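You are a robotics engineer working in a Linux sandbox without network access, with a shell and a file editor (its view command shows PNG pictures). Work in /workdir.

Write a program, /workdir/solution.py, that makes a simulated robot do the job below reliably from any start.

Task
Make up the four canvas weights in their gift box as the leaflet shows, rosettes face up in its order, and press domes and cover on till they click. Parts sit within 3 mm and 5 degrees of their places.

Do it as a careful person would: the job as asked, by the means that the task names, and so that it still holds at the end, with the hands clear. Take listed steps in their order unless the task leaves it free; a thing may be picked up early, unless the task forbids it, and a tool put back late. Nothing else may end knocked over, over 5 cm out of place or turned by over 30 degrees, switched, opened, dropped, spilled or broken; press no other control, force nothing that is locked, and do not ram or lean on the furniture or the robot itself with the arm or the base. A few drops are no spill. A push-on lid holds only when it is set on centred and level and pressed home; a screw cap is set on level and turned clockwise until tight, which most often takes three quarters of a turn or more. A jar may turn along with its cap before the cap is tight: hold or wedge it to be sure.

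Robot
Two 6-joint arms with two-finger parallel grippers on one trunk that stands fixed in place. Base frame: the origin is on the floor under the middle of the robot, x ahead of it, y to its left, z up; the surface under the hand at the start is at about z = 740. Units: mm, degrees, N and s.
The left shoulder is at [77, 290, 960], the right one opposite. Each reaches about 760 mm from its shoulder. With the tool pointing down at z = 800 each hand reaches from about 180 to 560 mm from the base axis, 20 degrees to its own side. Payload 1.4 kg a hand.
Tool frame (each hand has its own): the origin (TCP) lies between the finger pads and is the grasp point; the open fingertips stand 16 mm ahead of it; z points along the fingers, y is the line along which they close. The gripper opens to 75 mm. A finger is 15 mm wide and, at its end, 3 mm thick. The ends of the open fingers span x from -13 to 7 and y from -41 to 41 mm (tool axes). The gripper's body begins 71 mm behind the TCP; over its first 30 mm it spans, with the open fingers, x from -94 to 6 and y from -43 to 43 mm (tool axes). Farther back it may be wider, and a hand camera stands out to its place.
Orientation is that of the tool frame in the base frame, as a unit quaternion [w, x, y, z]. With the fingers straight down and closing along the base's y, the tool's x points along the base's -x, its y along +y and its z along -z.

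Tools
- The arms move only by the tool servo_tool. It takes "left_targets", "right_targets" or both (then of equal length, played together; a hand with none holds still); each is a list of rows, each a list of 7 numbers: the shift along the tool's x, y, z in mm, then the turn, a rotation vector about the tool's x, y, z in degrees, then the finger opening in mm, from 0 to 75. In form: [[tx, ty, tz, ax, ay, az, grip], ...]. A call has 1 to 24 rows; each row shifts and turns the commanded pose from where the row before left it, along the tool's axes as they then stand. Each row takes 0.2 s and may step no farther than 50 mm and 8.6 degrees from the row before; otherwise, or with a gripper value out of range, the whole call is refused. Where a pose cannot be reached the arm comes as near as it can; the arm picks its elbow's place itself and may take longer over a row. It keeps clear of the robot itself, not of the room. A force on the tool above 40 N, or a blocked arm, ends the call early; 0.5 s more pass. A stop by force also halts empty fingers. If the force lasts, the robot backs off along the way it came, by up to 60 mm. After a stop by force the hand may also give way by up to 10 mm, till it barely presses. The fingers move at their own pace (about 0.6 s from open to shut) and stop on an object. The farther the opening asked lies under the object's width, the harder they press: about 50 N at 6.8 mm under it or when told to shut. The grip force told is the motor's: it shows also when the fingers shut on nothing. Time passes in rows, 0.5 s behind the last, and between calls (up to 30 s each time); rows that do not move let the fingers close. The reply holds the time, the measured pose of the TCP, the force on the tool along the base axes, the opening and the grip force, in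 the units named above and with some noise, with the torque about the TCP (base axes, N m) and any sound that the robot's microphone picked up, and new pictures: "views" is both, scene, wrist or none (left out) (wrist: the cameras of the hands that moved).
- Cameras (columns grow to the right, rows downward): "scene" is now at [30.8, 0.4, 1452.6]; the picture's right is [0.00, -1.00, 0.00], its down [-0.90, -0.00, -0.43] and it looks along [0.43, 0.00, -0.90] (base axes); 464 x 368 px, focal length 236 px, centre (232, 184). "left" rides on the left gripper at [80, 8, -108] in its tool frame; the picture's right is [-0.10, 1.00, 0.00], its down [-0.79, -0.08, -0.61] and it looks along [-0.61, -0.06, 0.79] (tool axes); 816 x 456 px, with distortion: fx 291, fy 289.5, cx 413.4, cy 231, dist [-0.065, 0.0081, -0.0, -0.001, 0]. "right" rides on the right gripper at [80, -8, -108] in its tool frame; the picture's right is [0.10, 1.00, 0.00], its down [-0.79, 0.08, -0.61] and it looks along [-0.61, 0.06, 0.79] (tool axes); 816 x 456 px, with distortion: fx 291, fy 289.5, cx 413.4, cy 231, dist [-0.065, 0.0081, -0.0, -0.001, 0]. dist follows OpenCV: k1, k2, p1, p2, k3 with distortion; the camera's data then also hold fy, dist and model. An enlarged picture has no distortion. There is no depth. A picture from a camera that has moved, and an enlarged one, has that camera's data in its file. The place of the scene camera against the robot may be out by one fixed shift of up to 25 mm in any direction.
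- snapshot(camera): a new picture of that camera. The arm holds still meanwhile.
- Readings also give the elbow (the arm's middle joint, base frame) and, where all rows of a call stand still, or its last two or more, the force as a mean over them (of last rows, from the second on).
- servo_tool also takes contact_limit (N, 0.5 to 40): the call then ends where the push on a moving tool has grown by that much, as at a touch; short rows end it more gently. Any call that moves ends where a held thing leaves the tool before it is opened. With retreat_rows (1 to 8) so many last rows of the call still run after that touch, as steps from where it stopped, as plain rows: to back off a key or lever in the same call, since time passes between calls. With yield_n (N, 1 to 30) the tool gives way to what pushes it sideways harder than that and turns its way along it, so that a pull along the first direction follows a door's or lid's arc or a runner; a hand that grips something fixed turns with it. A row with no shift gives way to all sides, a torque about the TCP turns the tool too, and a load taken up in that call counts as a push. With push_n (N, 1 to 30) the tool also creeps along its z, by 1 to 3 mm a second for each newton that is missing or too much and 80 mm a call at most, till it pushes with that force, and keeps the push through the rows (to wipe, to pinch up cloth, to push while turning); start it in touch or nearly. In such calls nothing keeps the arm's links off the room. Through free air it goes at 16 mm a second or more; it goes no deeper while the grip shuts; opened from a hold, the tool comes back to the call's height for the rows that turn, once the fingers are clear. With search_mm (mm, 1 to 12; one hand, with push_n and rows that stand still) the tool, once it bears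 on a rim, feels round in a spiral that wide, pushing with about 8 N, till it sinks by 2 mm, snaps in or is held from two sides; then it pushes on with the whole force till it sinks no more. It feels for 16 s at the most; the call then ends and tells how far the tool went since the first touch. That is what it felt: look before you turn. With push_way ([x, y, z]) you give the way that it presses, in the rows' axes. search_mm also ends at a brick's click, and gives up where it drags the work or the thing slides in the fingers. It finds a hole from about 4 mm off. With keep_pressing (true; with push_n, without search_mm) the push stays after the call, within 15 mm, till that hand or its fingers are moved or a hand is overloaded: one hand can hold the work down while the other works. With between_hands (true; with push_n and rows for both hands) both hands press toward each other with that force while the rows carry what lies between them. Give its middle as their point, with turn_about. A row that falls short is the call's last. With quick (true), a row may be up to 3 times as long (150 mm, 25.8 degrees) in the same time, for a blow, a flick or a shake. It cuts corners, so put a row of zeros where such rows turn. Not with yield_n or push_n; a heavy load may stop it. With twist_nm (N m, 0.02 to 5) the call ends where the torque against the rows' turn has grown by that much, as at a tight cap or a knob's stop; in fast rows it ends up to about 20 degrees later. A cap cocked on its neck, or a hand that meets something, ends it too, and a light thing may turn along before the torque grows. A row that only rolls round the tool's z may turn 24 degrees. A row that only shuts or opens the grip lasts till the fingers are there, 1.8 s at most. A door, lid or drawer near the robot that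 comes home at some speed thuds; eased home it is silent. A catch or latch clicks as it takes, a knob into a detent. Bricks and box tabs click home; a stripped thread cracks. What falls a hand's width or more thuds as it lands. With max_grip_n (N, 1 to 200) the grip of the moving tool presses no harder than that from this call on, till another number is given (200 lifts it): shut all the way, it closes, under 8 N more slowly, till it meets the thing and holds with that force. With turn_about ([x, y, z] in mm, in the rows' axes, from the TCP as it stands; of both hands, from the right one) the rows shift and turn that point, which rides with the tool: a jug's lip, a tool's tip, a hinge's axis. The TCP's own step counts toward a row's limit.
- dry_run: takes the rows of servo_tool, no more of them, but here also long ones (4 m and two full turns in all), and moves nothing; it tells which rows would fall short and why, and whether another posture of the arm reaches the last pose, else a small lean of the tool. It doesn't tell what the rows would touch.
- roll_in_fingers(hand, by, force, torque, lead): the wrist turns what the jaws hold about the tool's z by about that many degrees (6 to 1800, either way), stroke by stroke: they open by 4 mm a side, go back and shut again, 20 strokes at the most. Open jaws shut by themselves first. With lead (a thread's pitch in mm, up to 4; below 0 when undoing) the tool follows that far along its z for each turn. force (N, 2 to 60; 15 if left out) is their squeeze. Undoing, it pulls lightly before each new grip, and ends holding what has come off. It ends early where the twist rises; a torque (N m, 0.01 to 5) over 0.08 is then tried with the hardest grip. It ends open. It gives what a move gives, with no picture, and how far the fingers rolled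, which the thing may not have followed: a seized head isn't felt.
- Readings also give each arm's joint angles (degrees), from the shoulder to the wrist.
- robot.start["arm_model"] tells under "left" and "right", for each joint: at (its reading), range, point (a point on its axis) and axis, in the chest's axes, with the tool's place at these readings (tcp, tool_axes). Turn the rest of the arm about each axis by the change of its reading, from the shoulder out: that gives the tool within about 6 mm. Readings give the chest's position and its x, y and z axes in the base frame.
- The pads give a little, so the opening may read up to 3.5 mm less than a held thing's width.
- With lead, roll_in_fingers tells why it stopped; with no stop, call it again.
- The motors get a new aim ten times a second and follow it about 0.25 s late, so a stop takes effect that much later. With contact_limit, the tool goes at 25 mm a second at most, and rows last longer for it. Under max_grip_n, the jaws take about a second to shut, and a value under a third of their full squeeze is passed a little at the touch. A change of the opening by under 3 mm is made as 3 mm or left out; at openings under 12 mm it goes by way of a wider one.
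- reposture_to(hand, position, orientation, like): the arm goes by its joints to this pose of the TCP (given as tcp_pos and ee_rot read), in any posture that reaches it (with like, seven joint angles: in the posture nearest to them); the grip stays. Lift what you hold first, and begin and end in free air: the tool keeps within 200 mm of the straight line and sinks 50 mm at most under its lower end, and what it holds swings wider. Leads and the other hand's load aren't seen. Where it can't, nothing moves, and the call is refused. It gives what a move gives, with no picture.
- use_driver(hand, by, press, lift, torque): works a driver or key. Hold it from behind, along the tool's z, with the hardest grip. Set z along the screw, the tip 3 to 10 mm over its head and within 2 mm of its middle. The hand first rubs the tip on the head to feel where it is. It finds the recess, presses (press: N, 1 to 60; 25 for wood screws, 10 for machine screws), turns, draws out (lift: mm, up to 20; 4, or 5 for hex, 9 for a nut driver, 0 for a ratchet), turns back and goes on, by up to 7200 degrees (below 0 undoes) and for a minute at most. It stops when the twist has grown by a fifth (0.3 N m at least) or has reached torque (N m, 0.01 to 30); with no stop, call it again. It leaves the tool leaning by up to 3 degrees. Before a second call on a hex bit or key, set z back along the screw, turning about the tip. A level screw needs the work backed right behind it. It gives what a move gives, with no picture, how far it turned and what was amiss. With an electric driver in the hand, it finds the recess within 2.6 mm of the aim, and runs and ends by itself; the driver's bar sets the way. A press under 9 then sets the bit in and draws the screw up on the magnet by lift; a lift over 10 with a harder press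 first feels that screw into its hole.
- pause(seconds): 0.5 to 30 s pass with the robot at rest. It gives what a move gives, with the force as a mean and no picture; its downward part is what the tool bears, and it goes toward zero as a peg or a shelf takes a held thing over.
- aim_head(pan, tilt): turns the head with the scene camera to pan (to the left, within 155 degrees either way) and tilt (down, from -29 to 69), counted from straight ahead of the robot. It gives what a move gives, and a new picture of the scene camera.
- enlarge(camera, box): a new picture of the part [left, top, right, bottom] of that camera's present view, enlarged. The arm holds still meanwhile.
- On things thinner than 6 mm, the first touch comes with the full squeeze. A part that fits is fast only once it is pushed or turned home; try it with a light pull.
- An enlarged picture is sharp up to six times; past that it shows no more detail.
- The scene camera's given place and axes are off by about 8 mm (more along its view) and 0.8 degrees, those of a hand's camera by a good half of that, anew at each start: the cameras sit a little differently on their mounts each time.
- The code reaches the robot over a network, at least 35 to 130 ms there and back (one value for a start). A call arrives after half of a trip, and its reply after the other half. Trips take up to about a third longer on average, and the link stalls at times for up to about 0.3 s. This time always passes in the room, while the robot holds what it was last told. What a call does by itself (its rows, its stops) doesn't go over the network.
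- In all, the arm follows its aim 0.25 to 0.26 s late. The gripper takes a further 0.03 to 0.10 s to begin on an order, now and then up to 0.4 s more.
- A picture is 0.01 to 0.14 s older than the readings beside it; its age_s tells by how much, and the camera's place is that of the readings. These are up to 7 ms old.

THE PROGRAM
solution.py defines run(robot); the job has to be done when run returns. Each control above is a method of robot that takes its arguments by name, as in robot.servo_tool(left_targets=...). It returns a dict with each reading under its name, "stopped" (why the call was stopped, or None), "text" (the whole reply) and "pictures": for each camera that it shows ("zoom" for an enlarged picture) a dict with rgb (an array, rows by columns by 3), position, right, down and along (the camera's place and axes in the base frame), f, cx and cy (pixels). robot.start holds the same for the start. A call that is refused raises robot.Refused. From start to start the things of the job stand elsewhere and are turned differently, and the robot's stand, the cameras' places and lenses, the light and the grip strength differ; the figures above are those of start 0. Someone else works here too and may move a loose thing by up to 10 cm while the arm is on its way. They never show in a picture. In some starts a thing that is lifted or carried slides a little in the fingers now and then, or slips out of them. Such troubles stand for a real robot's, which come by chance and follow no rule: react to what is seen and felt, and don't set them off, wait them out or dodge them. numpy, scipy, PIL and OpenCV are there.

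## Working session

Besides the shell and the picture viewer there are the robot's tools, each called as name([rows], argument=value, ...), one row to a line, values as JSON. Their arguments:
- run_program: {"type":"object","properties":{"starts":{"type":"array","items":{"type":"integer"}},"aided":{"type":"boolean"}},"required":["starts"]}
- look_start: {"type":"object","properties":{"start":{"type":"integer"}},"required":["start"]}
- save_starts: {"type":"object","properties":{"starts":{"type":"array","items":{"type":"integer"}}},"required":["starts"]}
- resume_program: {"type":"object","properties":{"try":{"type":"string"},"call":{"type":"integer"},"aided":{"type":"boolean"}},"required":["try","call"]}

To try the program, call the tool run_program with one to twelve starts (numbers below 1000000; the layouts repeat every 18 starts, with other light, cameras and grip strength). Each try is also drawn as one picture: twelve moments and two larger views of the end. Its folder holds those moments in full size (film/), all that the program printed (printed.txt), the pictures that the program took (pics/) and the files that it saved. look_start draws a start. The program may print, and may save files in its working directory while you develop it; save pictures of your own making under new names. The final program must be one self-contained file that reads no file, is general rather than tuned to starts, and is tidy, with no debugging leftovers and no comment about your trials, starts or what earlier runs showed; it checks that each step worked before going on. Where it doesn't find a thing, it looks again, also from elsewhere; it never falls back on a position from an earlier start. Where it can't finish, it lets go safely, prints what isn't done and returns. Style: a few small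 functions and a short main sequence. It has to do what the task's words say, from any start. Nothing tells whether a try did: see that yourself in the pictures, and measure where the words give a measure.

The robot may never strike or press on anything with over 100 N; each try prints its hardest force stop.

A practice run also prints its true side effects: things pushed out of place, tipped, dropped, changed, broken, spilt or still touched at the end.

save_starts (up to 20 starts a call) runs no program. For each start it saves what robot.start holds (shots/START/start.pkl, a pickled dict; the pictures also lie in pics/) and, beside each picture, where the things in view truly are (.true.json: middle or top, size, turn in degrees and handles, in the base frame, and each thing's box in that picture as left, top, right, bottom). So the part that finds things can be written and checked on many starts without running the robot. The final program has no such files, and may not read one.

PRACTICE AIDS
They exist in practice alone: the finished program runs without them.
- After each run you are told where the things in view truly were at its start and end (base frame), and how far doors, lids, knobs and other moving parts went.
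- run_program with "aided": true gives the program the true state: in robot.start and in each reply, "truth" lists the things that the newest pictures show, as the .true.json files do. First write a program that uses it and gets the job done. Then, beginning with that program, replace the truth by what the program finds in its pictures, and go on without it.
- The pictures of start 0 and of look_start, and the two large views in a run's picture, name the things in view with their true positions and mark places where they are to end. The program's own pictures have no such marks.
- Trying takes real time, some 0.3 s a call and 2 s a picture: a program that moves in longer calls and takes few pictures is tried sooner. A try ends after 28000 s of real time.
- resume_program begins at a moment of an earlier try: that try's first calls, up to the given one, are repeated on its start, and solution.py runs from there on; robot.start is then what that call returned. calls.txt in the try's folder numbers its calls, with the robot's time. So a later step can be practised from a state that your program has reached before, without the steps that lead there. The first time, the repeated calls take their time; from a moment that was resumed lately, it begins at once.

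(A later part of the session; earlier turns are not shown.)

run_program(starts=[89,90,91,92,93,94,95,96,97,98,99,100])

```text
start 89: the program ran to its end; ended at 1205 s after 876 calls; force stops 0; side effects: none; picture: runs/061_start89/film.png
truly, at the start (base frame, mm): gift box base middle [413.0, 135.0, 748.0], turned 56.0 degrees; weight shell middle [380.0, 316.0, 750.0], turned 105.0 degrees; steel slug middle [500.0, 298.0, 746.0], turned -175.0 degrees; rosette disc middle [546.0, -123.0, 757.0], turned -86.0 degrees; weight shell middle [305.0, 354.0, 750.0], turned 175.0 degrees; steel slug middle [610.0, 417.0, 746.0], turned 12.0 degrees; rosette disc middle [471.0, -58.0, 757.0], turned -86.0 degrees; weight shell middle [610.0, 347.0, 750.0], turned 27.0 degrees; steel slug middle [574.0, 274.0, 746.0], turned -72.0 degrees; rosette disc middle [541.0, -53.0, 757.0], turned -86.0 degrees; weight shell middle [376.0, 404.0, 750.0], turned -102.0 degrees; steel slug middle [540.0, 368.0, 746.0], turned -124.0 degrees; rosette disc middle [476.0, -128.0, 757.0], turned -86.0 degrees; gold-rimmed dome middle [350.0, -265.0, 749.0], turned -126.0 degrees; gold-rimmed dome middle [642.0, -68.0, 749.0], turned 180.0 degrees; gold-rimmed dome middle [364.0, -72.0, 749.0], turned 84.0 degrees
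truly, at the end (base frame, mm): gift box base middle [406.0, 133.0, 748.0], turned 56.0 degrees; weight shell middle [358.0, 64.0, 760.0], turned 67.0 degrees; rosette disc middle [358.0, 64.0, 769.0], turned -55.0 degrees; weight shell middle [421.0, 156.0, 760.0], turned -173.0 degrees; steel slug middle [453.0, 203.0, 760.0], turned 17.0 degrees; rosette disc middle [391.0, 111.0, 769.0], turned -67.0 degrees; weight shell middle [390.0, 111.0, 760.0], turned -68.0 degrees; rosette disc middle [421.0, 156.0, 769.0], turned -62.0 degrees; weight shell middle [452.0, 203.0, 760.0], turned -92.0 degrees; steel slug middle [421.0, 156.0, 760.0], turned -11.0 degrees; rosette disc middle [452.0, 202.0, 769.0], turned -12.0 degrees; gold-rimmed dome middle [358.0, 64.0, 775.0], turned -24.0 degrees; gold-rimmed dome middle [452.0, 203.0, 775.0], turned -150.0 degrees; gold-rimmed dome middle [421.0, 156.0, 775.0], turned -113.0 degrees; gold-rimmed dome middle [390.0, 111.0, 775.0], turned -108.0 degrees; box cover middle [406.0, 133.0, 769.0], turned -124.0 degrees
The box is made up and closed.

start 90: the program ran to its end; ended at 1194 s after 895 calls; force stops 0; side effects: none; picture: runs/061_start90/film.png
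truly, at the start (base frame, mm): gift box base middle [373.0, 23.0, 748.0], turned -92.0 degrees; weight shell middle [211.0, 226.0, 750.0], turned 2.0 degrees; steel slug middle [407.0, 199.0, 746.0], turned 107.0 degrees; rosette disc middle [455.0, -213.0, 757.0], turned -72.0 degrees; weight shell middle [229.0, 306.0, 750.0], turned 127.0 degrees; steel slug middle [230.0, 160.0, 746.0], turned -166.0 degrees; rosette disc middle [367.0, -167.0, 757.0], turned -72.0 degrees; weight shell middle [316.0, 301.0, 750.0], turned 116.0 degrees; steel slug middle [393.0, 264.0, 746.0], turned -174.0 degrees; rosette disc middle [433.0, -146.0, 757.0], turned -72.0 degrees; weight shell middle [228.0, 75.0, 750.0], turned 47.0 degrees; steel slug middle [316.0, 227.0, 746.0], turned -72.0 degrees; rosette disc middle [388.0, -234.0, 757.0], turned -72.0 degrees; gold-rimmed dome middle [251.0, -40.0, 749.0], turned 109.0 degrees; gold-rimmed dome middle [274.0, -165.0, 749.0], turned 102.0 degrees; gold-rimmed dome middle [394.0, -345.0, 749.0], turned -34.0 degrees
truly, at the end (base frame, mm): gift box base middle [375.0, 25.0, 748.0], turned -92.0 degrees; weight shell middle [374.0, -3.0, 760.0], turned 87.0 degrees; steel slug middle [374.0, -3.0, 760.0], turned 69.0 degrees; rosette disc middle [378.0, 109.0, 769.0], turned -32.0 degrees; weight shell middle [378.0, 109.0, 760.0], turned -159.0 degrees; steel slug middle [371.0, -60.0, 760.0], turned -80.0 degrees; rosette disc middle [376.0, 54.0, 769.0], turned -157.0 degrees; weight shell middle [376.0, 54.0, 760.0], turned 25.0 degrees; steel slug middle [378.0, 109.0, 760.0], turned 146.0 degrees; rosette disc middle [374.0, -3.0, 769.0], turned -52.0 degrees; weight shell middle [372.0, -59.0, 760.0],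 turned 40.0 degrees; steel slug middle [376.0, 54.0, 760.0], turned -120.0 degrees; rosette disc middle [371.0, -59.0, 769.0], turned -31.0 degrees; gold-rimmed dome middle [378.0, 109.0, 775.0], turned 93.0 degrees; gold-rimmed dome middle [376.0, 54.0, 775.0], turned -10.0 degrees; gold-rimmed dome middle [372.0, -59.0, 775.0], turned 27.0 degrees
The box is made up and closed.

start 91: the program ran to its end; ended at 1292 s after 937 calls; force stops 0; side effects: none; picture: runs/061_start91/film.png
truly, at the start (base frame, mm): gift box base middle [536.0, -84.0, 748.0], turned -88.0 degrees; weight shell middle [557.0, 154.0, 750.0], turned 49.0 degrees; steel slug middle [658.0, 101.0, 746.0], turned -34.0 degrees; rosette disc middle [651.0, -354.0, 757.0], turned -99.0 degrees; weight shell middle [401.0, 164.0, 750.0], turned -78.0 degrees; steel slug middle [671.0, 189.0, 746.0], turned -20.0 degrees; rosette disc middle [594.0, -273.0, 757.0], turned -99.0 degrees; weight shell middle [473.0, 163.0, 750.0], turned -90.0 degrees; steel slug middle [358.0, 84.0, 746.0], turned -113.0 degrees; rosette disc middle [663.0, -285.0, 757.0], turned -99.0 degrees; weight shell middle [393.0, 13.0, 750.0], turned -68.0 degrees; steel slug middle [436.0, 102.0, 746.0], turned -95.0 degrees; rosette disc middle [582.0, -342.0, 757.0], turned -99.0 degrees; gold-rimmed dome middle [353.0, -91.0, 749.0], turned 27.0 degrees; gold-rimmed dome middle [368.0, -351.0, 749.0], turned -161.0 degrees; gold-rimmed dome middle [420.0, -227.0, 749.0], turned -160.0 degrees
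truly, at the end (base frame, mm): gift box base middle [529.0, -85.0, 748.0], turned -91.0 degrees; weight shell middle [528.0, -113.0, 760.0], turned 17.0 degrees; rosette disc middle [530.0, -1.0, 769.0], turned -33.0 degrees; weight shell middle [529.0, -57.0, 760.0], turned -77.0 degrees; rosette disc middle [528.0, -57.0, 769.0], turned -46.0 degrees; weight shell middle [530.0, -1.0, 760.0], turned -107.0 degrees; steel slug middle [526.0, -170.0, 760.0], turned -121.0 degrees; rosette disc middle [527.0, -113.0, 769.0], turned -35.0 degrees; weight shell middle [526.0, -169.0, 760.0], turned -146.0 degrees; steel slug middle [527.0, -113.0, 760.0], turned -98.0 degrees; rosette disc middle [525.0, -169.0, 769.0], turned -50.0 degrees; gold-rimmed dome middle [530.0, -1.0, 775.0], turned 33.0 degrees; gold-rimmed dome middle [528.0, -113.0, 775.0], turned 123.0 degrees; gold-rimmed dome middle [529.0, -57.0, 775.0], turned -85.0 degrees; gold-rimmed dome middle [526.0, -169.0, 775.0], turned -122.0 degrees; box cover middle [529.0, -85.0, 769.0], turned 89.0 degrees
The box is made up and closed.

start 92: the program ran to its end; ended at 1293 s after 884 calls; force stops 0; side effects: none; picture: runs/061_start92/film.png
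truly, at the start (base frame, mm): gift box base middle [465.0, -37.0, 748.0], turned -87.0 degrees; weight shell middle [325.0, 123.0, 750.0], turned -173.0 degrees; steel slug middle [507.0, 169.0, 746.0], turned 161.0 degrees; rosette disc middle [494.0, -300.0, 757.0], turned -91.0 degrees; weight shell middle [313.0, 241.0, 750.0], turned 23.0 degrees; steel slug middle [617.0, 217.0, 746.0], turned 172.0 degrees; rosette disc middle [425.0, -229.0, 757.0], turned -91.0 degrees; weight shell middle [433.0, 168.0, 750.0], turned -5.0 degrees; steel slug middle [383.0, 264.0, 746.0], turned -152.0 degrees; rosette disc middle [495.0, -230.0, 757.0], turned -91.0 degrees; weight shell middle [349.0, -66.0, 750.0], turned 71.0 degrees; steel slug middle [564.0, 119.0, 746.0], turned -149.0 degrees; rosette disc middle [424.0, -299.0, 757.0], turned -91.0 degrees; gold-rimmed dome middle [345.0, 8.0, 749.0], turned -78.0 degrees; gold-rimmed dome middle [321.0, -283.0, 749.0], turned 133.0 degrees; gold-rimmed dome middle [430.0, -408.0, 749.0], turned -91.0 degrees
truly, at the end (base frame, mm): gift box base middle [463.0, -34.0, 748.0], turned -88.0 degrees; weight shell middle [464.0, -62.0, 760.0], turned -179.0 degrees; steel slug middle [464.0, -62.0, 760.0], turned 130.0 degrees; rosette disc middle [458.0, 50.0, 769.0], turned -38.0 degrees; weight shell middle [459.0, 50.0, 760.0], turned 93.0 degrees; steel slug middle [461.0, -6.0, 760.0], turned 132.0 degrees; rosette disc middle [461.0, -6.0, 769.0], turned -173.0 degrees; weight shell middle [462.0, -6.0, 760.0], turned 82.0 degrees; steel slug middle [459.0, 50.0, 760.0], turned 106.0 degrees; rosette disc middle [464.0, -62.0, 769.0], turned -116.0 degrees; weight shell middle [466.0, -118.0, 760.0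], turned 71.0 degrees; steel slug middle [466.0, -119.0, 760.0], turned 170.0 degrees; rosette disc middle [466.0, -119.0, 769.0], turned -23.0 degrees; gold-rimmed dome middle [459.0, 50.0, 775.0], turned -140.0 degrees; gold-rimmed dome middle [464.0, -62.0, 775.0], turned 66.0 degrees; gold-rimmed dome middle [466.0, -118.0, 775.0], turned -5.0 degrees
The box is made up and closed.

start 93: the program ran to its end; ended at 1293 s after 966 calls; force stops 0; side effects: none; picture: runs/061_start93/film.png
truly, at the start (base frame, mm): gift box base middle [455.0, 81.0, 748.0], turned -90.0 degrees; weight shell middle [362.0, 51.0, 750.0], turned 113.0 degrees; steel slug middle [550.0, 224.0, 746.0], turned 174.0 degrees; rosette disc middle [583.0, -202.0, 757.0], turned -82.0 degrees; weight shell middle [306.0, 308.0, 750.0], turned 125.0 degrees; steel slug middle [561.0, 291.0, 746.0], turned 78.0 degrees; rosette disc middle [503.0, -143.0, 757.0], turned -82.0 degrees; weight shell middle [414.0, 282.0, 750.0], turned -84.0 degrees; steel slug middle [498.0, 254.0, 746.0], turned 66.0 degrees; rosette disc middle [573.0, -133.0, 757.0], turned -82.0 degrees; weight shell middle [391.0, 357.0, 750.0], turned 144.0 degrees; steel slug middle [533.0, 367.0, 746.0], turned -168.0 degrees; rosette disc middle [513.0, -212.0, 757.0], turned -82.0 degrees; gold-rimmed dome middle [417.0, -314.0, 749.0], turned 21.0 degrees; gold-rimmed dome middle [414.0, -104.0, 749.0], turned 56.0 degrees; gold-rimmed dome middle [359.0, 139.0, 749.0], turned -82.0 degrees
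truly, at the end (base frame, mm): gift box base middle [454.0, 80.0, 748.0], turned -90.0 degrees; weight shell middle [454.0, -3.0, 760.0], turned -137.0 degrees; steel slug middle [454.0, -4.0, 760.0], turned 146.0 degrees; rosette disc middle [453.0, 165.0, 769.0], turned -27.0 degrees; weight shell middle [454.0, 109.0, 760.0], turned 35.0 degrees; steel slug middle [454.0, 108.0, 760.0], turned -85.0 degrees; rosette disc middle [454.0, 109.0, 769.0], turned -55.0 degrees; weight shell middle [454.0, 53.0, 760.0], turned -175.0 degrees; steel slug middle [455.0, 52.0, 760.0], turned -21.0 degrees; rosette disc middle [454.0, 53.0, 769.0], turned -44.0 degrees; weight shell middle [453.0, 164.0, 760.0], turned 115.0 degrees; rosette disc middle [454.0, -3.0, 769.0], turned -41.0 degrees; gold-rimmed dome middle [454.0, -3.0, 775.0], turned -30.0 degrees; gold-rimmed dome middle [454.0, 53.0, 775.0], turned 16.0 degrees; gold-rimmed dome middle [453.0, 164.0, 775.0], turned -117.0 degrees; gold-rimmed dome middle [454.0, 109.0, 775.0], turned 166.0 degrees
The box is made up and closed.

start 94: the program ran to its end; ended at 1339 s after 984 calls; force stops 0; side effects: none; picture: runs/061_start94/film.png
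truly, at the start (base frame, mm): gift box base middle [495.0, 144.0, 748.0], turned -92.0 degrees; weight shell middle [421.0, 441.0, 750.0], turned 168.0 degrees; steel slug middle [378.0, 53.0, 746.0], turned -173.0 degrees; rosette disc middle [594.0, -101.0, 757.0], turned -80.0 degrees; weight shell middle [395.0, 212.0, 750.0], turned 70.0 degrees; steel slug middle [532.0, 398.0, 746.0], turned 175.0 degrees; rosette disc middle [513.0, -43.0, 757.0], turned -80.0 degrees; weight shell middle [372.0, 126.0, 750.0], turned -156.0 degrees; steel slug middle [459.0, 352.0, 746.0], turned 156.0 degrees; rosette disc middle [582.0, -32.0, 757.0], turned -80.0 degrees; weight shell middle [582.0, 302.0, 750.0], turned -38.0 degrees; steel slug middle [609.0, 386.0, 746.0], turned 98.0 degrees; rosette disc middle [525.0, -112.0, 757.0], turned -80.0 degrees; gold-rimmed dome middle [351.0, -66.0, 749.0], turned -53.0 degrees; gold-rimmed dome middle [569.0, -219.0, 749.0], turned -4.0 degrees; gold-rimmed dome middle [412.0, -297.0, 749.0], turned -8.0 degrees
truly, at the end (base frame, mm): gift box base middle [496.0, 146.0, 748.0], turned -92.0 degrees; weight shell middle [497.0, 230.0, 760.0], turned 62.0 degrees; steel slug middle [493.0, 62.0, 760.0], turned -55.0 degrees; rosette disc middle [497.0, 230.0, 769.0], turned -90.0 degrees; weight shell middle [495.0, 118.0, 760.0], turned -29.0 degrees; steel slug middle [497.0, 230.0, 760.0], turned 2.0 degrees; rosette disc middle [495.0, 174.0, 769.0], turned -105.0 degrees; weight shell middle [493.0, 62.0, 760.0], turned 98.0 degrees; steel slug middle [495.0, 119.0, 760.0], turned -138.0 degrees; rosette disc middle [495.0, 118.0, 769.0], turned -62.0 degrees; weight shell middle [496.0, 174.0, 760.0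], turned -99.0 degrees; rosette disc middle [493.0, 63.0, 769.0], turned -48.0 degrees; gold-rimmed dome middle [497.0, 230.0, 775.0], turned -148.0 degrees; gold-rimmed dome middle [495.0, 118.0, 775.0], turned 57.0 degrees; gold-rimmed dome middle [493.0, 62.0, 775.0], turned -57.0 degrees; gold-rimmed dome middle [496.0, 174.0, 775.0], turned 113.0 degrees
The box is made up and closed.

start 95: the program ran to its end; ended at 1176 s after 867 calls; force stops 0; side effects: none; picture: runs/061_start95/film.png
truly, at the start (base frame, mm): gift box base middle [421.0, 65.0, 748.0], turned -94.0 degrees; weight shell middle [322.0, 377.0, 750.0], turned 87.0 degrees; steel slug middle [428.0, 237.0, 746.0], turned -66.0 degrees; rosette disc middle [530.0, -170.0, 757.0], turned -90.0 degrees; weight shell middle [253.0, 1.0, 750.0], turned -111.0 degrees; steel slug middle [499.0, 346.0, 746.0], turned -144.0 degrees; rosette disc middle [460.0, -100.0, 757.0], turned -90.0 degrees; weight shell middle [401.0, 332.0, 750.0], turned 10.0 degrees; steel slug middle [255.0, 299.0, 746.0], turned 71.0 degrees; rosette disc middle [530.0, -100.0, 757.0], turned -90.0 degrees; weight shell middle [283.0, 94.0, 750.0], turned 59.0 degrees; steel slug middle [573.0, 345.0, 746.0], turned 138.0 degrees; rosette disc middle [460.0, -170.0, 757.0], turned -90.0 degrees; gold-rimmed dome middle [331.0, -19.0, 749.0], turned -69.0 degrees; gold-rimmed dome middle [247.0, -301.0, 749.0], turned -31.0 degrees; gold-rimmed dome middle [568.0, -272.0, 749.0], turned -134.0 degrees
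truly, at the end (base frame, mm): gift box base middle [427.0, 77.0, 748.0], turned -93.0 degrees; weight shell middle [432.0, 161.0, 760.0], turned 6.0 degrees; steel slug middle [423.0, -7.0, 760.0], turned -166.0 degrees; rosette disc middle [432.0, 161.0, 769.0], turned -39.0 degrees; weight shell middle [423.0, -7.0, 760.0], turned -137.0 degrees; steel slug middle [432.0, 162.0, 760.0], turned 155.0 degrees; rosette disc middle [428.0, 105.0, 769.0], turned -71.0 degrees; weight shell middle [429.0, 105.0, 760.0], turned -71.0 degrees; steel slug middle [425.0, 50.0, 760.0], turned 159.0 degrees; rosette disc middle [426.0, 50.0, 769.0], turned -71.0 degrees; weight shell middle [426.0, 50.0, 760.0], turned 44.0 degrees; rosette disc middle [423.0, -7.0, 769.0], turned -23.0 degrees; gold-rimmed dome middle [432.0, 161.0, 775.0], turned -85.0 degrees; gold-rimmed dome middle [423.0, -7.0, 775.0], turned -94.0 degrees; gold-rimmed dome middle [429.0, 105.0, 775.0], turned -76.0 degrees; gold-rimmed dome middle [426.0, 50.0, 775.0], turned 112.0 degrees
The box is made up and closed.

start 96: the program ran to its end; ended at 1376 s after 1022 calls; force stops 0; side effects: none; picture: runs/061_start96/film.png
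truly, at the start (base frame, mm): gift box base middle [430.0, 9.0, 748.0], turned -88.0 degrees; weight shell middle [275.0, 127.0, 750.0], turned 88.0 degrees; steel slug middle [245.0, 297.0, 746.0], turned -152.0 degrees; rosette disc middle [579.0, -238.0, 757.0], turned -65.0 degrees; weight shell middle [342.0, 277.0, 750.0], turned 23.0 degrees; steel slug middle [252.0, 208.0, 746.0], turned -7.0 degrees; rosette disc middle [486.0, -205.0, 757.0], turned -65.0 degrees; weight shell middle [240.0, 36.0, 750.0], turned 169.0 degrees; steel slug middle [603.0, 208.0, 746.0], turned -164.0 degrees; rosette disc middle [549.0, -175.0, 757.0], turned -65.0 degrees; weight shell middle [438.0, 235.0, 750.0], turned 105.0 degrees; steel slug middle [505.0, 250.0, 746.0], turned -10.0 degrees; rosette disc middle [516.0, -268.0, 757.0], turned -65.0 degrees; gold-rimmed dome middle [270.0, -171.0, 749.0], turned -80.0 degrees; gold-rimmed dome middle [346.0, 139.0, 749.0], turned -9.0 degrees; gold-rimmed dome middle [318.0, -16.0, 749.0], turned -17.0 degrees
truly, at the end (base frame, mm): gift box base middle [429.0, 30.0, 748.0], turned -88.0 degrees; weight shell middle [431.0, 2.0, 760.0], turned 88.0 degrees; steel slug middle [426.0, 115.0, 760.0], turned -56.0 degrees; rosette disc middle [426.0, 114.0, 769.0], turned -6.0 degrees; weight shell middle [428.0, 58.0, 760.0], turned 18.0 degrees; steel slug middle [433.0, -53.0, 760.0], turned -45.0 degrees; rosette disc middle [429.0, 58.0, 769.0], turned -16.0 degrees; weight shell middle [433.0, -54.0, 760.0], turned -176.0 degrees; steel slug middle [430.0, 2.0, 760.0], turned 166.0 degrees; rosette disc middle [431.0, 2.0, 769.0], turned -24.0 degrees; weight shell middle [426.0, 114.0, 760.0], turned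 98.0 degrees; steel slug middle [429.0, 58.0, 760.0], turned -86.0 degrees; rosette disc middle [433.0, -54.0, 769.0], turned -48.0 degrees; gold-rimmed dome middle [431.0, 2.0, 775.0], turned -162.0 degrees; gold-rimmed dome middle [426.0, 114.0, 775.0], turned -55.0 degrees; gold-rimmed dome middle [428.0, 58.0, 775.0], turned -44.0 degrees
The box is made up and closed.

start 97: the program ran to its end; ended at 1283 s after 998 calls; force stops 0; side effects: none; picture: runs/061_start97/film.png
truly, at the start (base frame, mm): gift box base middle [469.0, 61.0, 748.0], turned -95.0 degrees; weight shell middle [299.0, 253.0, 750.0], turned -173.0 degrees; steel slug middle [392.0, 118.0, 746.0], turned -69.0 degrees; rosette disc middle [580.0, -188.0, 757.0], turned -101.0 degrees; weight shell middle [379.0, 368.0, 750.0], turned -48.0 degrees; steel slug middle [381.0, -21.0, 746.0], turned 86.0 degrees; rosette disc middle [525.0, -106.0, 757.0], turned -101.0 degrees; weight shell middle [314.0, -52.0, 750.0], turned 154.0 degrees; steel slug middle [432.0, 234.0, 746.0], turned -8.0 degrees; rosette disc middle [594.0, -119.0, 757.0], turned -101.0 degrees; weight shell middle [573.0, 308.0, 750.0], turned -109.0 degrees; steel slug middle [436.0, 285.0, 746.0], turned -82.0 degrees; rosette disc middle [511.0, -174.0, 757.0], turned -101.0 degrees; gold-rimmed dome middle [321.0, 139.0, 749.0], turned -128.0 degrees; gold-rimmed dome middle [493.0, -321.0, 749.0], turned 109.0 degrees; gold-rimmed dome middle [318.0, -140.0, 749.0], turned 32.0 degrees
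truly, at the end (base frame, mm): gift box base middle [482.0, 117.0, 748.0], turned -94.0 degrees; weight shell middle [480.0, 89.0, 760.0], turned -108.0 degrees; steel slug middle [480.0, 89.0, 760.0], turned -129.0 degrees; rosette disc middle [488.0, 201.0, 769.0], turned -102.0 degrees; weight shell middle [488.0, 201.0, 760.0], turned -13.0 degrees; steel slug middle [476.0, 34.0, 760.0], turned -177.0 degrees; rosette disc middle [484.0, 145.0, 769.0], turned -64.0 degrees; weight shell middle [476.0, 34.0, 760.0], turned -94.0 degrees; steel slug middle [484.0, 146.0, 760.0], turned -28.0 degrees; rosette disc middle [479.0, 90.0, 769.0], turned -76.0 degrees; weight shell middle [484.0, 146.0, 760.0], turned -86.0 degrees; steel slug middle [487.0, 202.0, 760.0], turned -137.0 degrees; rosette disc middle [476.0, 33.0, 769.0], turned -62.0 degrees; gold-rimmed dome middle [488.0, 201.0, 775.0], turned -168.0 degrees; gold-rimmed dome middle [476.0, 34.0, 775.0], turned 152.0 degrees; gold-rimmed dome middle [484.0, 146.0, 775.0], turned -80.0 degrees
The box is made up and closed.

start 98: the program ran to its end; ended at 1436 s after 1006 calls; force stops 0; side effects: none; picture: runs/061_start98/film.png
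truly, at the start (base frame, mm): gift box base middle [455.0, 126.0, 748.0], turned -95.0 degrees; weight shell middle [448.0, 381.0, 750.0], turned 97.0 degrees; steel slug middle [282.0, 180.0, 746.0], turned -29.0 degrees; rosette disc middle [531.0, -141.0, 757.0], turned -90.0 degrees; weight shell middle [351.0, 225.0, 750.0], turned 59.0 degrees; steel slug middle [324.0, 300.0, 746.0], turned 95.0 degrees; rosette disc middle [461.0, -71.0, 757.0], turned -90.0 degrees; weight shell middle [393.0, 307.0, 750.0], turned -81.0 degrees; steel slug middle [608.0, 425.0, 746.0], turned 82.0 degrees; rosette disc middle [531.0, -71.0, 757.0], turned -90.0 degrees; weight shell middle [319.0, 390.0, 750.0], turned 63.0 degrees; steel slug middle [480.0, 299.0, 746.0], turned 103.0 degrees; rosette disc middle [461.0, -141.0, 757.0], turned -90.0 degrees; gold-rimmed dome middle [363.0, -28.0, 749.0], turned -15.0 degrees; gold-rimmed dome middle [456.0, -239.0, 749.0], turned 61.0 degrees; gold-rimmed dome middle [324.0, -213.0, 749.0], turned -44.0 degrees
truly, at the end (base frame, mm): gift box base middle [453.0, 129.0, 748.0], turned -96.0 degrees; weight shell middle [455.0, 156.0, 760.0], turned 4.0 degrees; steel slug middle [444.0, 45.0, 760.0], turned -46.0 degrees; rosette disc middle [461.0, 211.0, 769.0], turned -119.0 degrees; weight shell middle [445.0, 46.0, 760.0], turned 82.0 degrees; steel slug middle [455.0, 156.0, 760.0], turned 120.0 degrees; rosette disc middle [456.0, 156.0, 769.0], turned -98.0 degrees; weight shell middle [450.0, 101.0, 760.0], turned -171.0 degrees; rosette disc middle [450.0, 101.0, 769.0], turned -58.0 degrees; weight shell middle [461.0, 212.0, 760.0], turned 75.0 degrees; steel slug middle [450.0, 101.0, 760.0], turned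 47.0 degrees; rosette disc middle [445.0, 46.0, 769.0], turned -69.0 degrees; gold-rimmed dome middle [455.0, 156.0, 775.0], turned 73.0 degrees; gold-rimmed dome middle [445.0, 46.0, 775.0], turned 98.0 degrees; gold-rimmed dome middle [450.0, 101.0, 775.0], turned -79.0 degrees; gold-rimmed dome middle [461.0, 212.0, 775.0], turned -98.0 degrees
The box is made up and closed.

start 99: the program ran to its end; ended at 1304 s after 909 calls; force stops 0; side effects: none; picture: runs/061_start99/film.png
truly, at the start (base frame, mm): gift box base middle [452.0, 115.0, 748.0], turned -87.0 degrees; weight shell middle [289.0, 309.0, 750.0], turned -171.0 degrees; steel slug middle [518.0, 405.0, 746.0], turned 99.0 degrees; rosette disc middle [623.0, -120.0, 757.0], turned -85.0 degrees; weight shell middle [303.0, 230.0, 750.0], turned -33.0 degrees; steel slug middle [313.0, 426.0, 746.0], turned 67.0 degrees; rosette disc middle [547.0, -56.0, 757.0], turned -85.0 degrees; weight shell middle [375.0, 321.0, 750.0], turned -98.0 degrees; steel slug middle [583.0, 328.0, 746.0], turned -125.0 degrees; rosette disc middle [617.0, -50.0, 757.0], turned -85.0 degrees; weight shell middle [464.0, 279.0, 750.0], turned -12.0 degrees; steel slug middle [628.0, 399.0, 746.0], turned -44.0 degrees; rosette disc middle [554.0, -126.0, 757.0], turned -85.0 degrees; gold-rimmed dome middle [303.0, -167.0, 749.0], turned -151.0 degrees; gold-rimmed dome middle [441.0, -231.0, 749.0], turned 20.0 degrees; gold-rimmed dome middle [300.0, 122.0, 749.0], turned 137.0 degrees
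truly, at the end (base frame, mm): gift box base middle [450.0, 117.0, 748.0], turned -87.0 degrees; weight shell middle [448.0, 145.0, 760.0], turned 107.0 degrees; steel slug middle [448.0, 145.0, 760.0], turned 109.0 degrees; rosette disc middle [445.0, 201.0, 769.0], turned -36.0 degrees; weight shell middle [455.0, 33.0, 760.0], turned -149.0 degrees; steel slug middle [446.0, 201.0, 760.0], turned -4.0 degrees; rosette disc middle [448.0, 145.0, 769.0], turned -50.0 degrees; weight shell middle [446.0, 201.0, 760.0], turned -118.0 degrees; rosette disc middle [451.0, 89.0, 769.0], turned -49.0 degrees; weight shell middle [451.0, 89.0, 760.0], turned -176.0 degrees; rosette disc middle [454.0, 33.0, 769.0], turned -47.0 degrees; gold-rimmed dome middle [451.0, 89.0, 775.0], turned -148.0 degrees; gold-rimmed dome middle [455.0, 33.0, 775.0], turned -57.0 degrees; gold-rimmed dome middle [446.0, 201.0, 775.0], turned 113.0 degrees; gold-rimmed dome middle [448.0, 145.0, 775.0], turned 93.0 degrees; box cover middle [450.0, 117.0, 769.0], turned -87.0 degrees
The box is made up and closed.

start 100: the program ran to its end; ended at 1231 s after 863 calls; force stops 0; side effects: none; picture: runs/061_start100/film.png
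truly, at the start (base frame, mm): gift box base middle [387.0, -13.0, 748.0], turned -87.0 degrees; weight shell middle [208.0, 61.0, 750.0], turned -7.0 degrees; steel slug middle [263.0, -26.0, 746.0], turned -130.0 degrees; rosette disc middle [497.0, -252.0, 757.0], turned -67.0 degrees; weight shell middle [588.0, 237.0, 750.0], turned 156.0 degrees; steel slug middle [495.0, 154.0, 746.0], turned 16.0 degrees; rosette disc middle [405.0, -215.0, 757.0], turned -67.0 degrees; weight shell middle [300.0, 221.0, 750.0], turned -68.0 degrees; steel slug middle [374.0, 167.0, 746.0], turned -106.0 degrees; rosette disc middle [470.0, -188.0, 757.0], turned -67.0 degrees; weight shell middle [289.0, 41.0, 750.0], turned 161.0 degrees; steel slug middle [434.0, 167.0, 746.0], turned -174.0 degrees; rosette disc middle [433.0, -280.0, 757.0], turned -67.0 degrees; gold-rimmed dome middle [301.0, -227.0, 749.0], turned -1.0 degrees; gold-rimmed dome middle [208.0, -298.0, 749.0], turned 87.0 degrees; gold-rimmed dome middle [287.0, -139.0, 749.0], turned 39.0 degrees
truly, at the end (base frame, mm): gift box base middle [387.0, -12.0, 748.0], turned -88.0 degrees; weight shell middle [389.0, -40.0, 760.0], turned 85.0 degrees; steel slug middle [391.0, -97.0, 760.0], turned -138.0 degrees; rosette disc middle [385.0, 72.0, 769.0], turned -178.0 degrees; weight shell middle [384.0, 72.0, 760.0], turned 127.0 degrees; steel slug middle [389.0, -41.0, 760.0], turned -166.0 degrees; rosette disc middle [386.0, 15.0, 769.0], turned 22.0 degrees; weight shell middle [387.0, 15.0, 760.0], turned -119.0 degrees; steel slug middle [386.0, 15.0, 760.0], turned -121.0 degrees; rosette disc middle [389.0, -40.0, 769.0], turned -29.0 degrees; weight shell middle [391.0, -96.0, 760.0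], turned -180.0 degrees; steel slug middle [385.0, 72.0, 760.0], turned -162.0 degrees; rosette disc middle [392.0, -97.0, 769.0], turned -11.0 degrees; gold-rimmed dome middle [387.0, 15.0, 775.0], turned -83.0 degrees; gold-rimmed dome middle [389.0, -40.0, 775.0], turned 33.0 degrees; gold-rimmed dome middle [384.0, 72.0, 775.0], turned -36.0 degrees
The box is made up and closed.
```

```bash
cd /workdir; ls runs | tail -15; ls runs/061_start97; ls runs/061_start97/film; ls runs/061_start97/pics | wc -l; cat runs/061_start97/printed.txt; head -c 3000 runs/061_start97/calls.txt
```

```text
058_start88
059_start85
060_start85
061_start100
061_start89
061_start90
061_start91
061_start92
061_start93
061_start94
061_start95
061_start96
061_start97
061_start98
061_start99
calls.txt
film
film.png
pics
printed.txt
solution.py
00_0s.png
01_39s.png
02_101s.png
03_148s.png
04_218s.png
05_302s.png
06_467s.png
07_641s.png
08_790s.png
09_927s.png
10_1145s.png
11_1283s.png
432
The box is made up and closed.
1 4.3 s servo_tool
2 5.1 s reposture_to
3 9.7 s servo_tool
4 10.4 s reposture_to
5 11.5 s aim_head
6 11.6 s enlarge
7 11.7 s enlarge
8 11.7 s enlarge
9 11.8 s enlarge
10 11.8 s enlarge
11 11.9 s enlarge
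12 11.9 s enlarge
13 12.0 s enlarge
14 24.6 s servo_tool
15 26.3 s servo_tool
16 27.1 s reposture_to
17 27.2 s enlarge
18 27.5 s enlarge
19 30.7 s servo_tool
20 31.5 s reposture_to
21 31.5 s enlarge
22 34.7 s servo_tool
23 35.5 s reposture_to
24 35.6 s enlarge
25 39.3 s servo_tool
26 40.0 s reposture_to
27 40.1 s enlarge
28 43.1 s servo_tool
29 43.9 s reposture_to
30 44.0 s enlarge
31 48.1 s servo_tool
32 48.9 s reposture_to
33 48.9 s enlarge
34 55.1 s servo_tool
35 56.0 s servo_tool
36 56.8 s reposture_to
37 62.2 s servo_tool
38 65.4 s servo_tool
39 66.2 s reposture_to
40 66.2 s enlarge
41 66.5 s enlarge
42 69.3 s servo_tool
43 70.1 s reposture_to
44 70.1 s enlarge
45 73.6 s servo_tool
46 74.4 s reposture_to
47 74.4 s enlarge
48 80.8 s servo_tool
49 84.1 s servo_tool
50 84.9 s reposture_to
51 85.0 s enlarge
52 85.0 s enlarge
53 85.1 s enlarge
54 85.1 s enlarge
55 85.2 s enlarge
56 85.2 s enlarge
57 85.3 s enlarge
58 85.4 s enlarge
59 87.9 s aim_head
60 88.0 s enlarge
61 88.0 s enlarge
62 88.1 s enlarge
63 88.1 s enlarge
64 88.2 s enlarge
65 88.2 s enlarge
66 88.3 s enlarge
67 88.4 s enlarge
68 100.9 s servo_tool
69 102.2 s servo_tool
70 103.0 s reposture_to
71 103.1 s enlarge
72 103.4 s enlarge
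73 106.6 s servo_tool
74 107.4 s reposture_to
75 107.4 s enlarge
76 110.5 s servo_tool
77 111.2 s reposture_to
78 111.3 s enlarge
79 114.9 s servo_tool
80 115.7 s reposture_to
81 115.8 s enlarge
82 118.9 s servo_tool
83 119.6 s reposture_to
84 119.7 s enlarge
85 123.6 s servo_tool
86 124.4 s reposture_to
87 124.4 s enlarge
88 130.6 s servo_tool
89 131.8 s servo_tool
90 132.5 s reposture_to
91 138.0 s servo_tool
92 140.5 s servo_tool
93 141.3 s reposture_to
94 141.4 s enlarge
95 141.7 s enlarge
96 144.1 s servo_tool
97 144.9 s reposture_to
98 144.9 s enlarge
99 148.4 s servo_tool
100 149.2 s reposture_to
101 149.2 s enlarge
102 155.4 s servo_tool
103 158.7 s servo_tool
104 159.5 s reposture_to
105 159.6 s enlarge
106 159.6 s enlarge
107 159.7 s enlarge
108 159.7 s enlarge
109 159.8 s enlarge
110 159.8 s enlarge
111 159.9 s enlarge
112 159.9 s enlarge
113 175.3 s enlarge
114 181.2 s servo_tool
115 183.8 s servo_tool
116 184.6 s reposture_to
117 184.6 s enlarge
118 185.9 s servo_tool
119 187.1 s servo_tool
120 188.3 s servo_tool
121 189.2 s servo_tool
122 190.2 s servo_tool
123 191.2 s servo_tool
124 192.1 s servo_tool
125 192.2 s enlarge
126 193.1 s reposture_to
127 194.9 s servo_tool
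128 196.1 s servo_tool
129 196.1 s enlarge
130 201.8 s servo_tool
131 203.9 s servo_tool
132 204.7 s reposture_to
133 204.7 s enlarge
134 206.1 s servo_tool
135 207.0 s servo_tool
136 208.0 s servo_tool
137 209.0 s servo_tool
138 209.9 s servo_tool
139 210.9 s servo_tool
140 212.0 s servo_tool
141 212.9 s servo_tool
142 213.9 s servo_tool
143 213.9 s enlarge
144 215.0 s servo_t
```

```bash
cd /workdir; cat mont.py; ls; wc -l solution.py; md5sum solution.py; ls runs/061_start89
```

```text
import sys, cv2, numpy as np
def mont(files,out,cols=3,scale=1.0):
    ims=[cv2.imread(f) if isinstance(f,str) else f for f in files]
    ims=[cv2.resize(i,None,fx=scale,fy=scale,interpolation=cv2.INTER_CUBIC if scale>1 else cv2.INTER_AREA) for i in ims]
    h=max(i.shape[0] for i in ims); w=max(i.shape[1] for i in ims)
    rows=(len(ims)+cols-1)//cols
    M=np.zeros((rows*h,cols*w,3),np.uint8)
    for k,i in enumerate(ims):
        if isinstance(files[k],str): cv2.putText(i,files[k].split('/')[-1][:-4],(2,12),0,0.45,(0,255,255),1)
        M[k//cols*h:k//cols*h+i.shape[0],k%cols*w:k%cols*w+i.shape[1]]=i
    cv2.imwrite(out,M)
if __name__=='__main__':
    mont(sys.argv[4:],sys.argv[1],int(sys.argv[2]),float(sys.argv[3]))
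build.sh
dv.py
exp1.py
exp10.py
exp11.py
exp12.py
exp13.py
exp14.py
exp15.py
exp16.py
exp17.py
exp18.py
exp19.py
exp2.py
exp20.py
exp21.py
exp23.py
exp24.py
exp25.py
exp26.py
exp27.py
exp28.py
exp29.py
exp3.py
exp30.py
exp31.py
exp32.py
exp33.py
exp4.py
exp5.py
exp6.py
exp7.py
exp8.py
exp9.py
kin.py
lg.sh
lg2.sh
lib0.py
m_box.py
m_c.py
m_cal.py
m_cal2.py
m_cov.py
m_cplan.py
m_ctrav.py
m_det.py
m_dome.py
m_dome2.py
m_dry.py
m_dry2.py
m_dry3.py
m_dry4.py
m_dry5.py
m_false.py
m_fin.py
m_fing.py
m_fr.py
m_ins.py
m_ins2.py
m_map.py
m_ms.py
m_ms2.py
m_o.py
m_ov.py
m_pas.py
m_plan.py
m_plan2.py
m_r2.py
m_raw.py
m_reach.py
m_rel.py
m_res.py
m_round.py
m_servo.py
m_servo2.py
m_slip.py
m_slug.py
m_top.py
m_wedge.py
m_wr.py
m_z.py
mont.py
pics
runs
shots
solution.py
src
src_035
src_039
src_043
src_048
src_058
st.sh
start0
tmp
vis0.py
x_cfg.py
xdev.py
1654 solution.py
72210e1f81ae5820cb382d080f5c148e  solution.py
calls.txt
film
film.png
pics
printed.txt
solution.py
```

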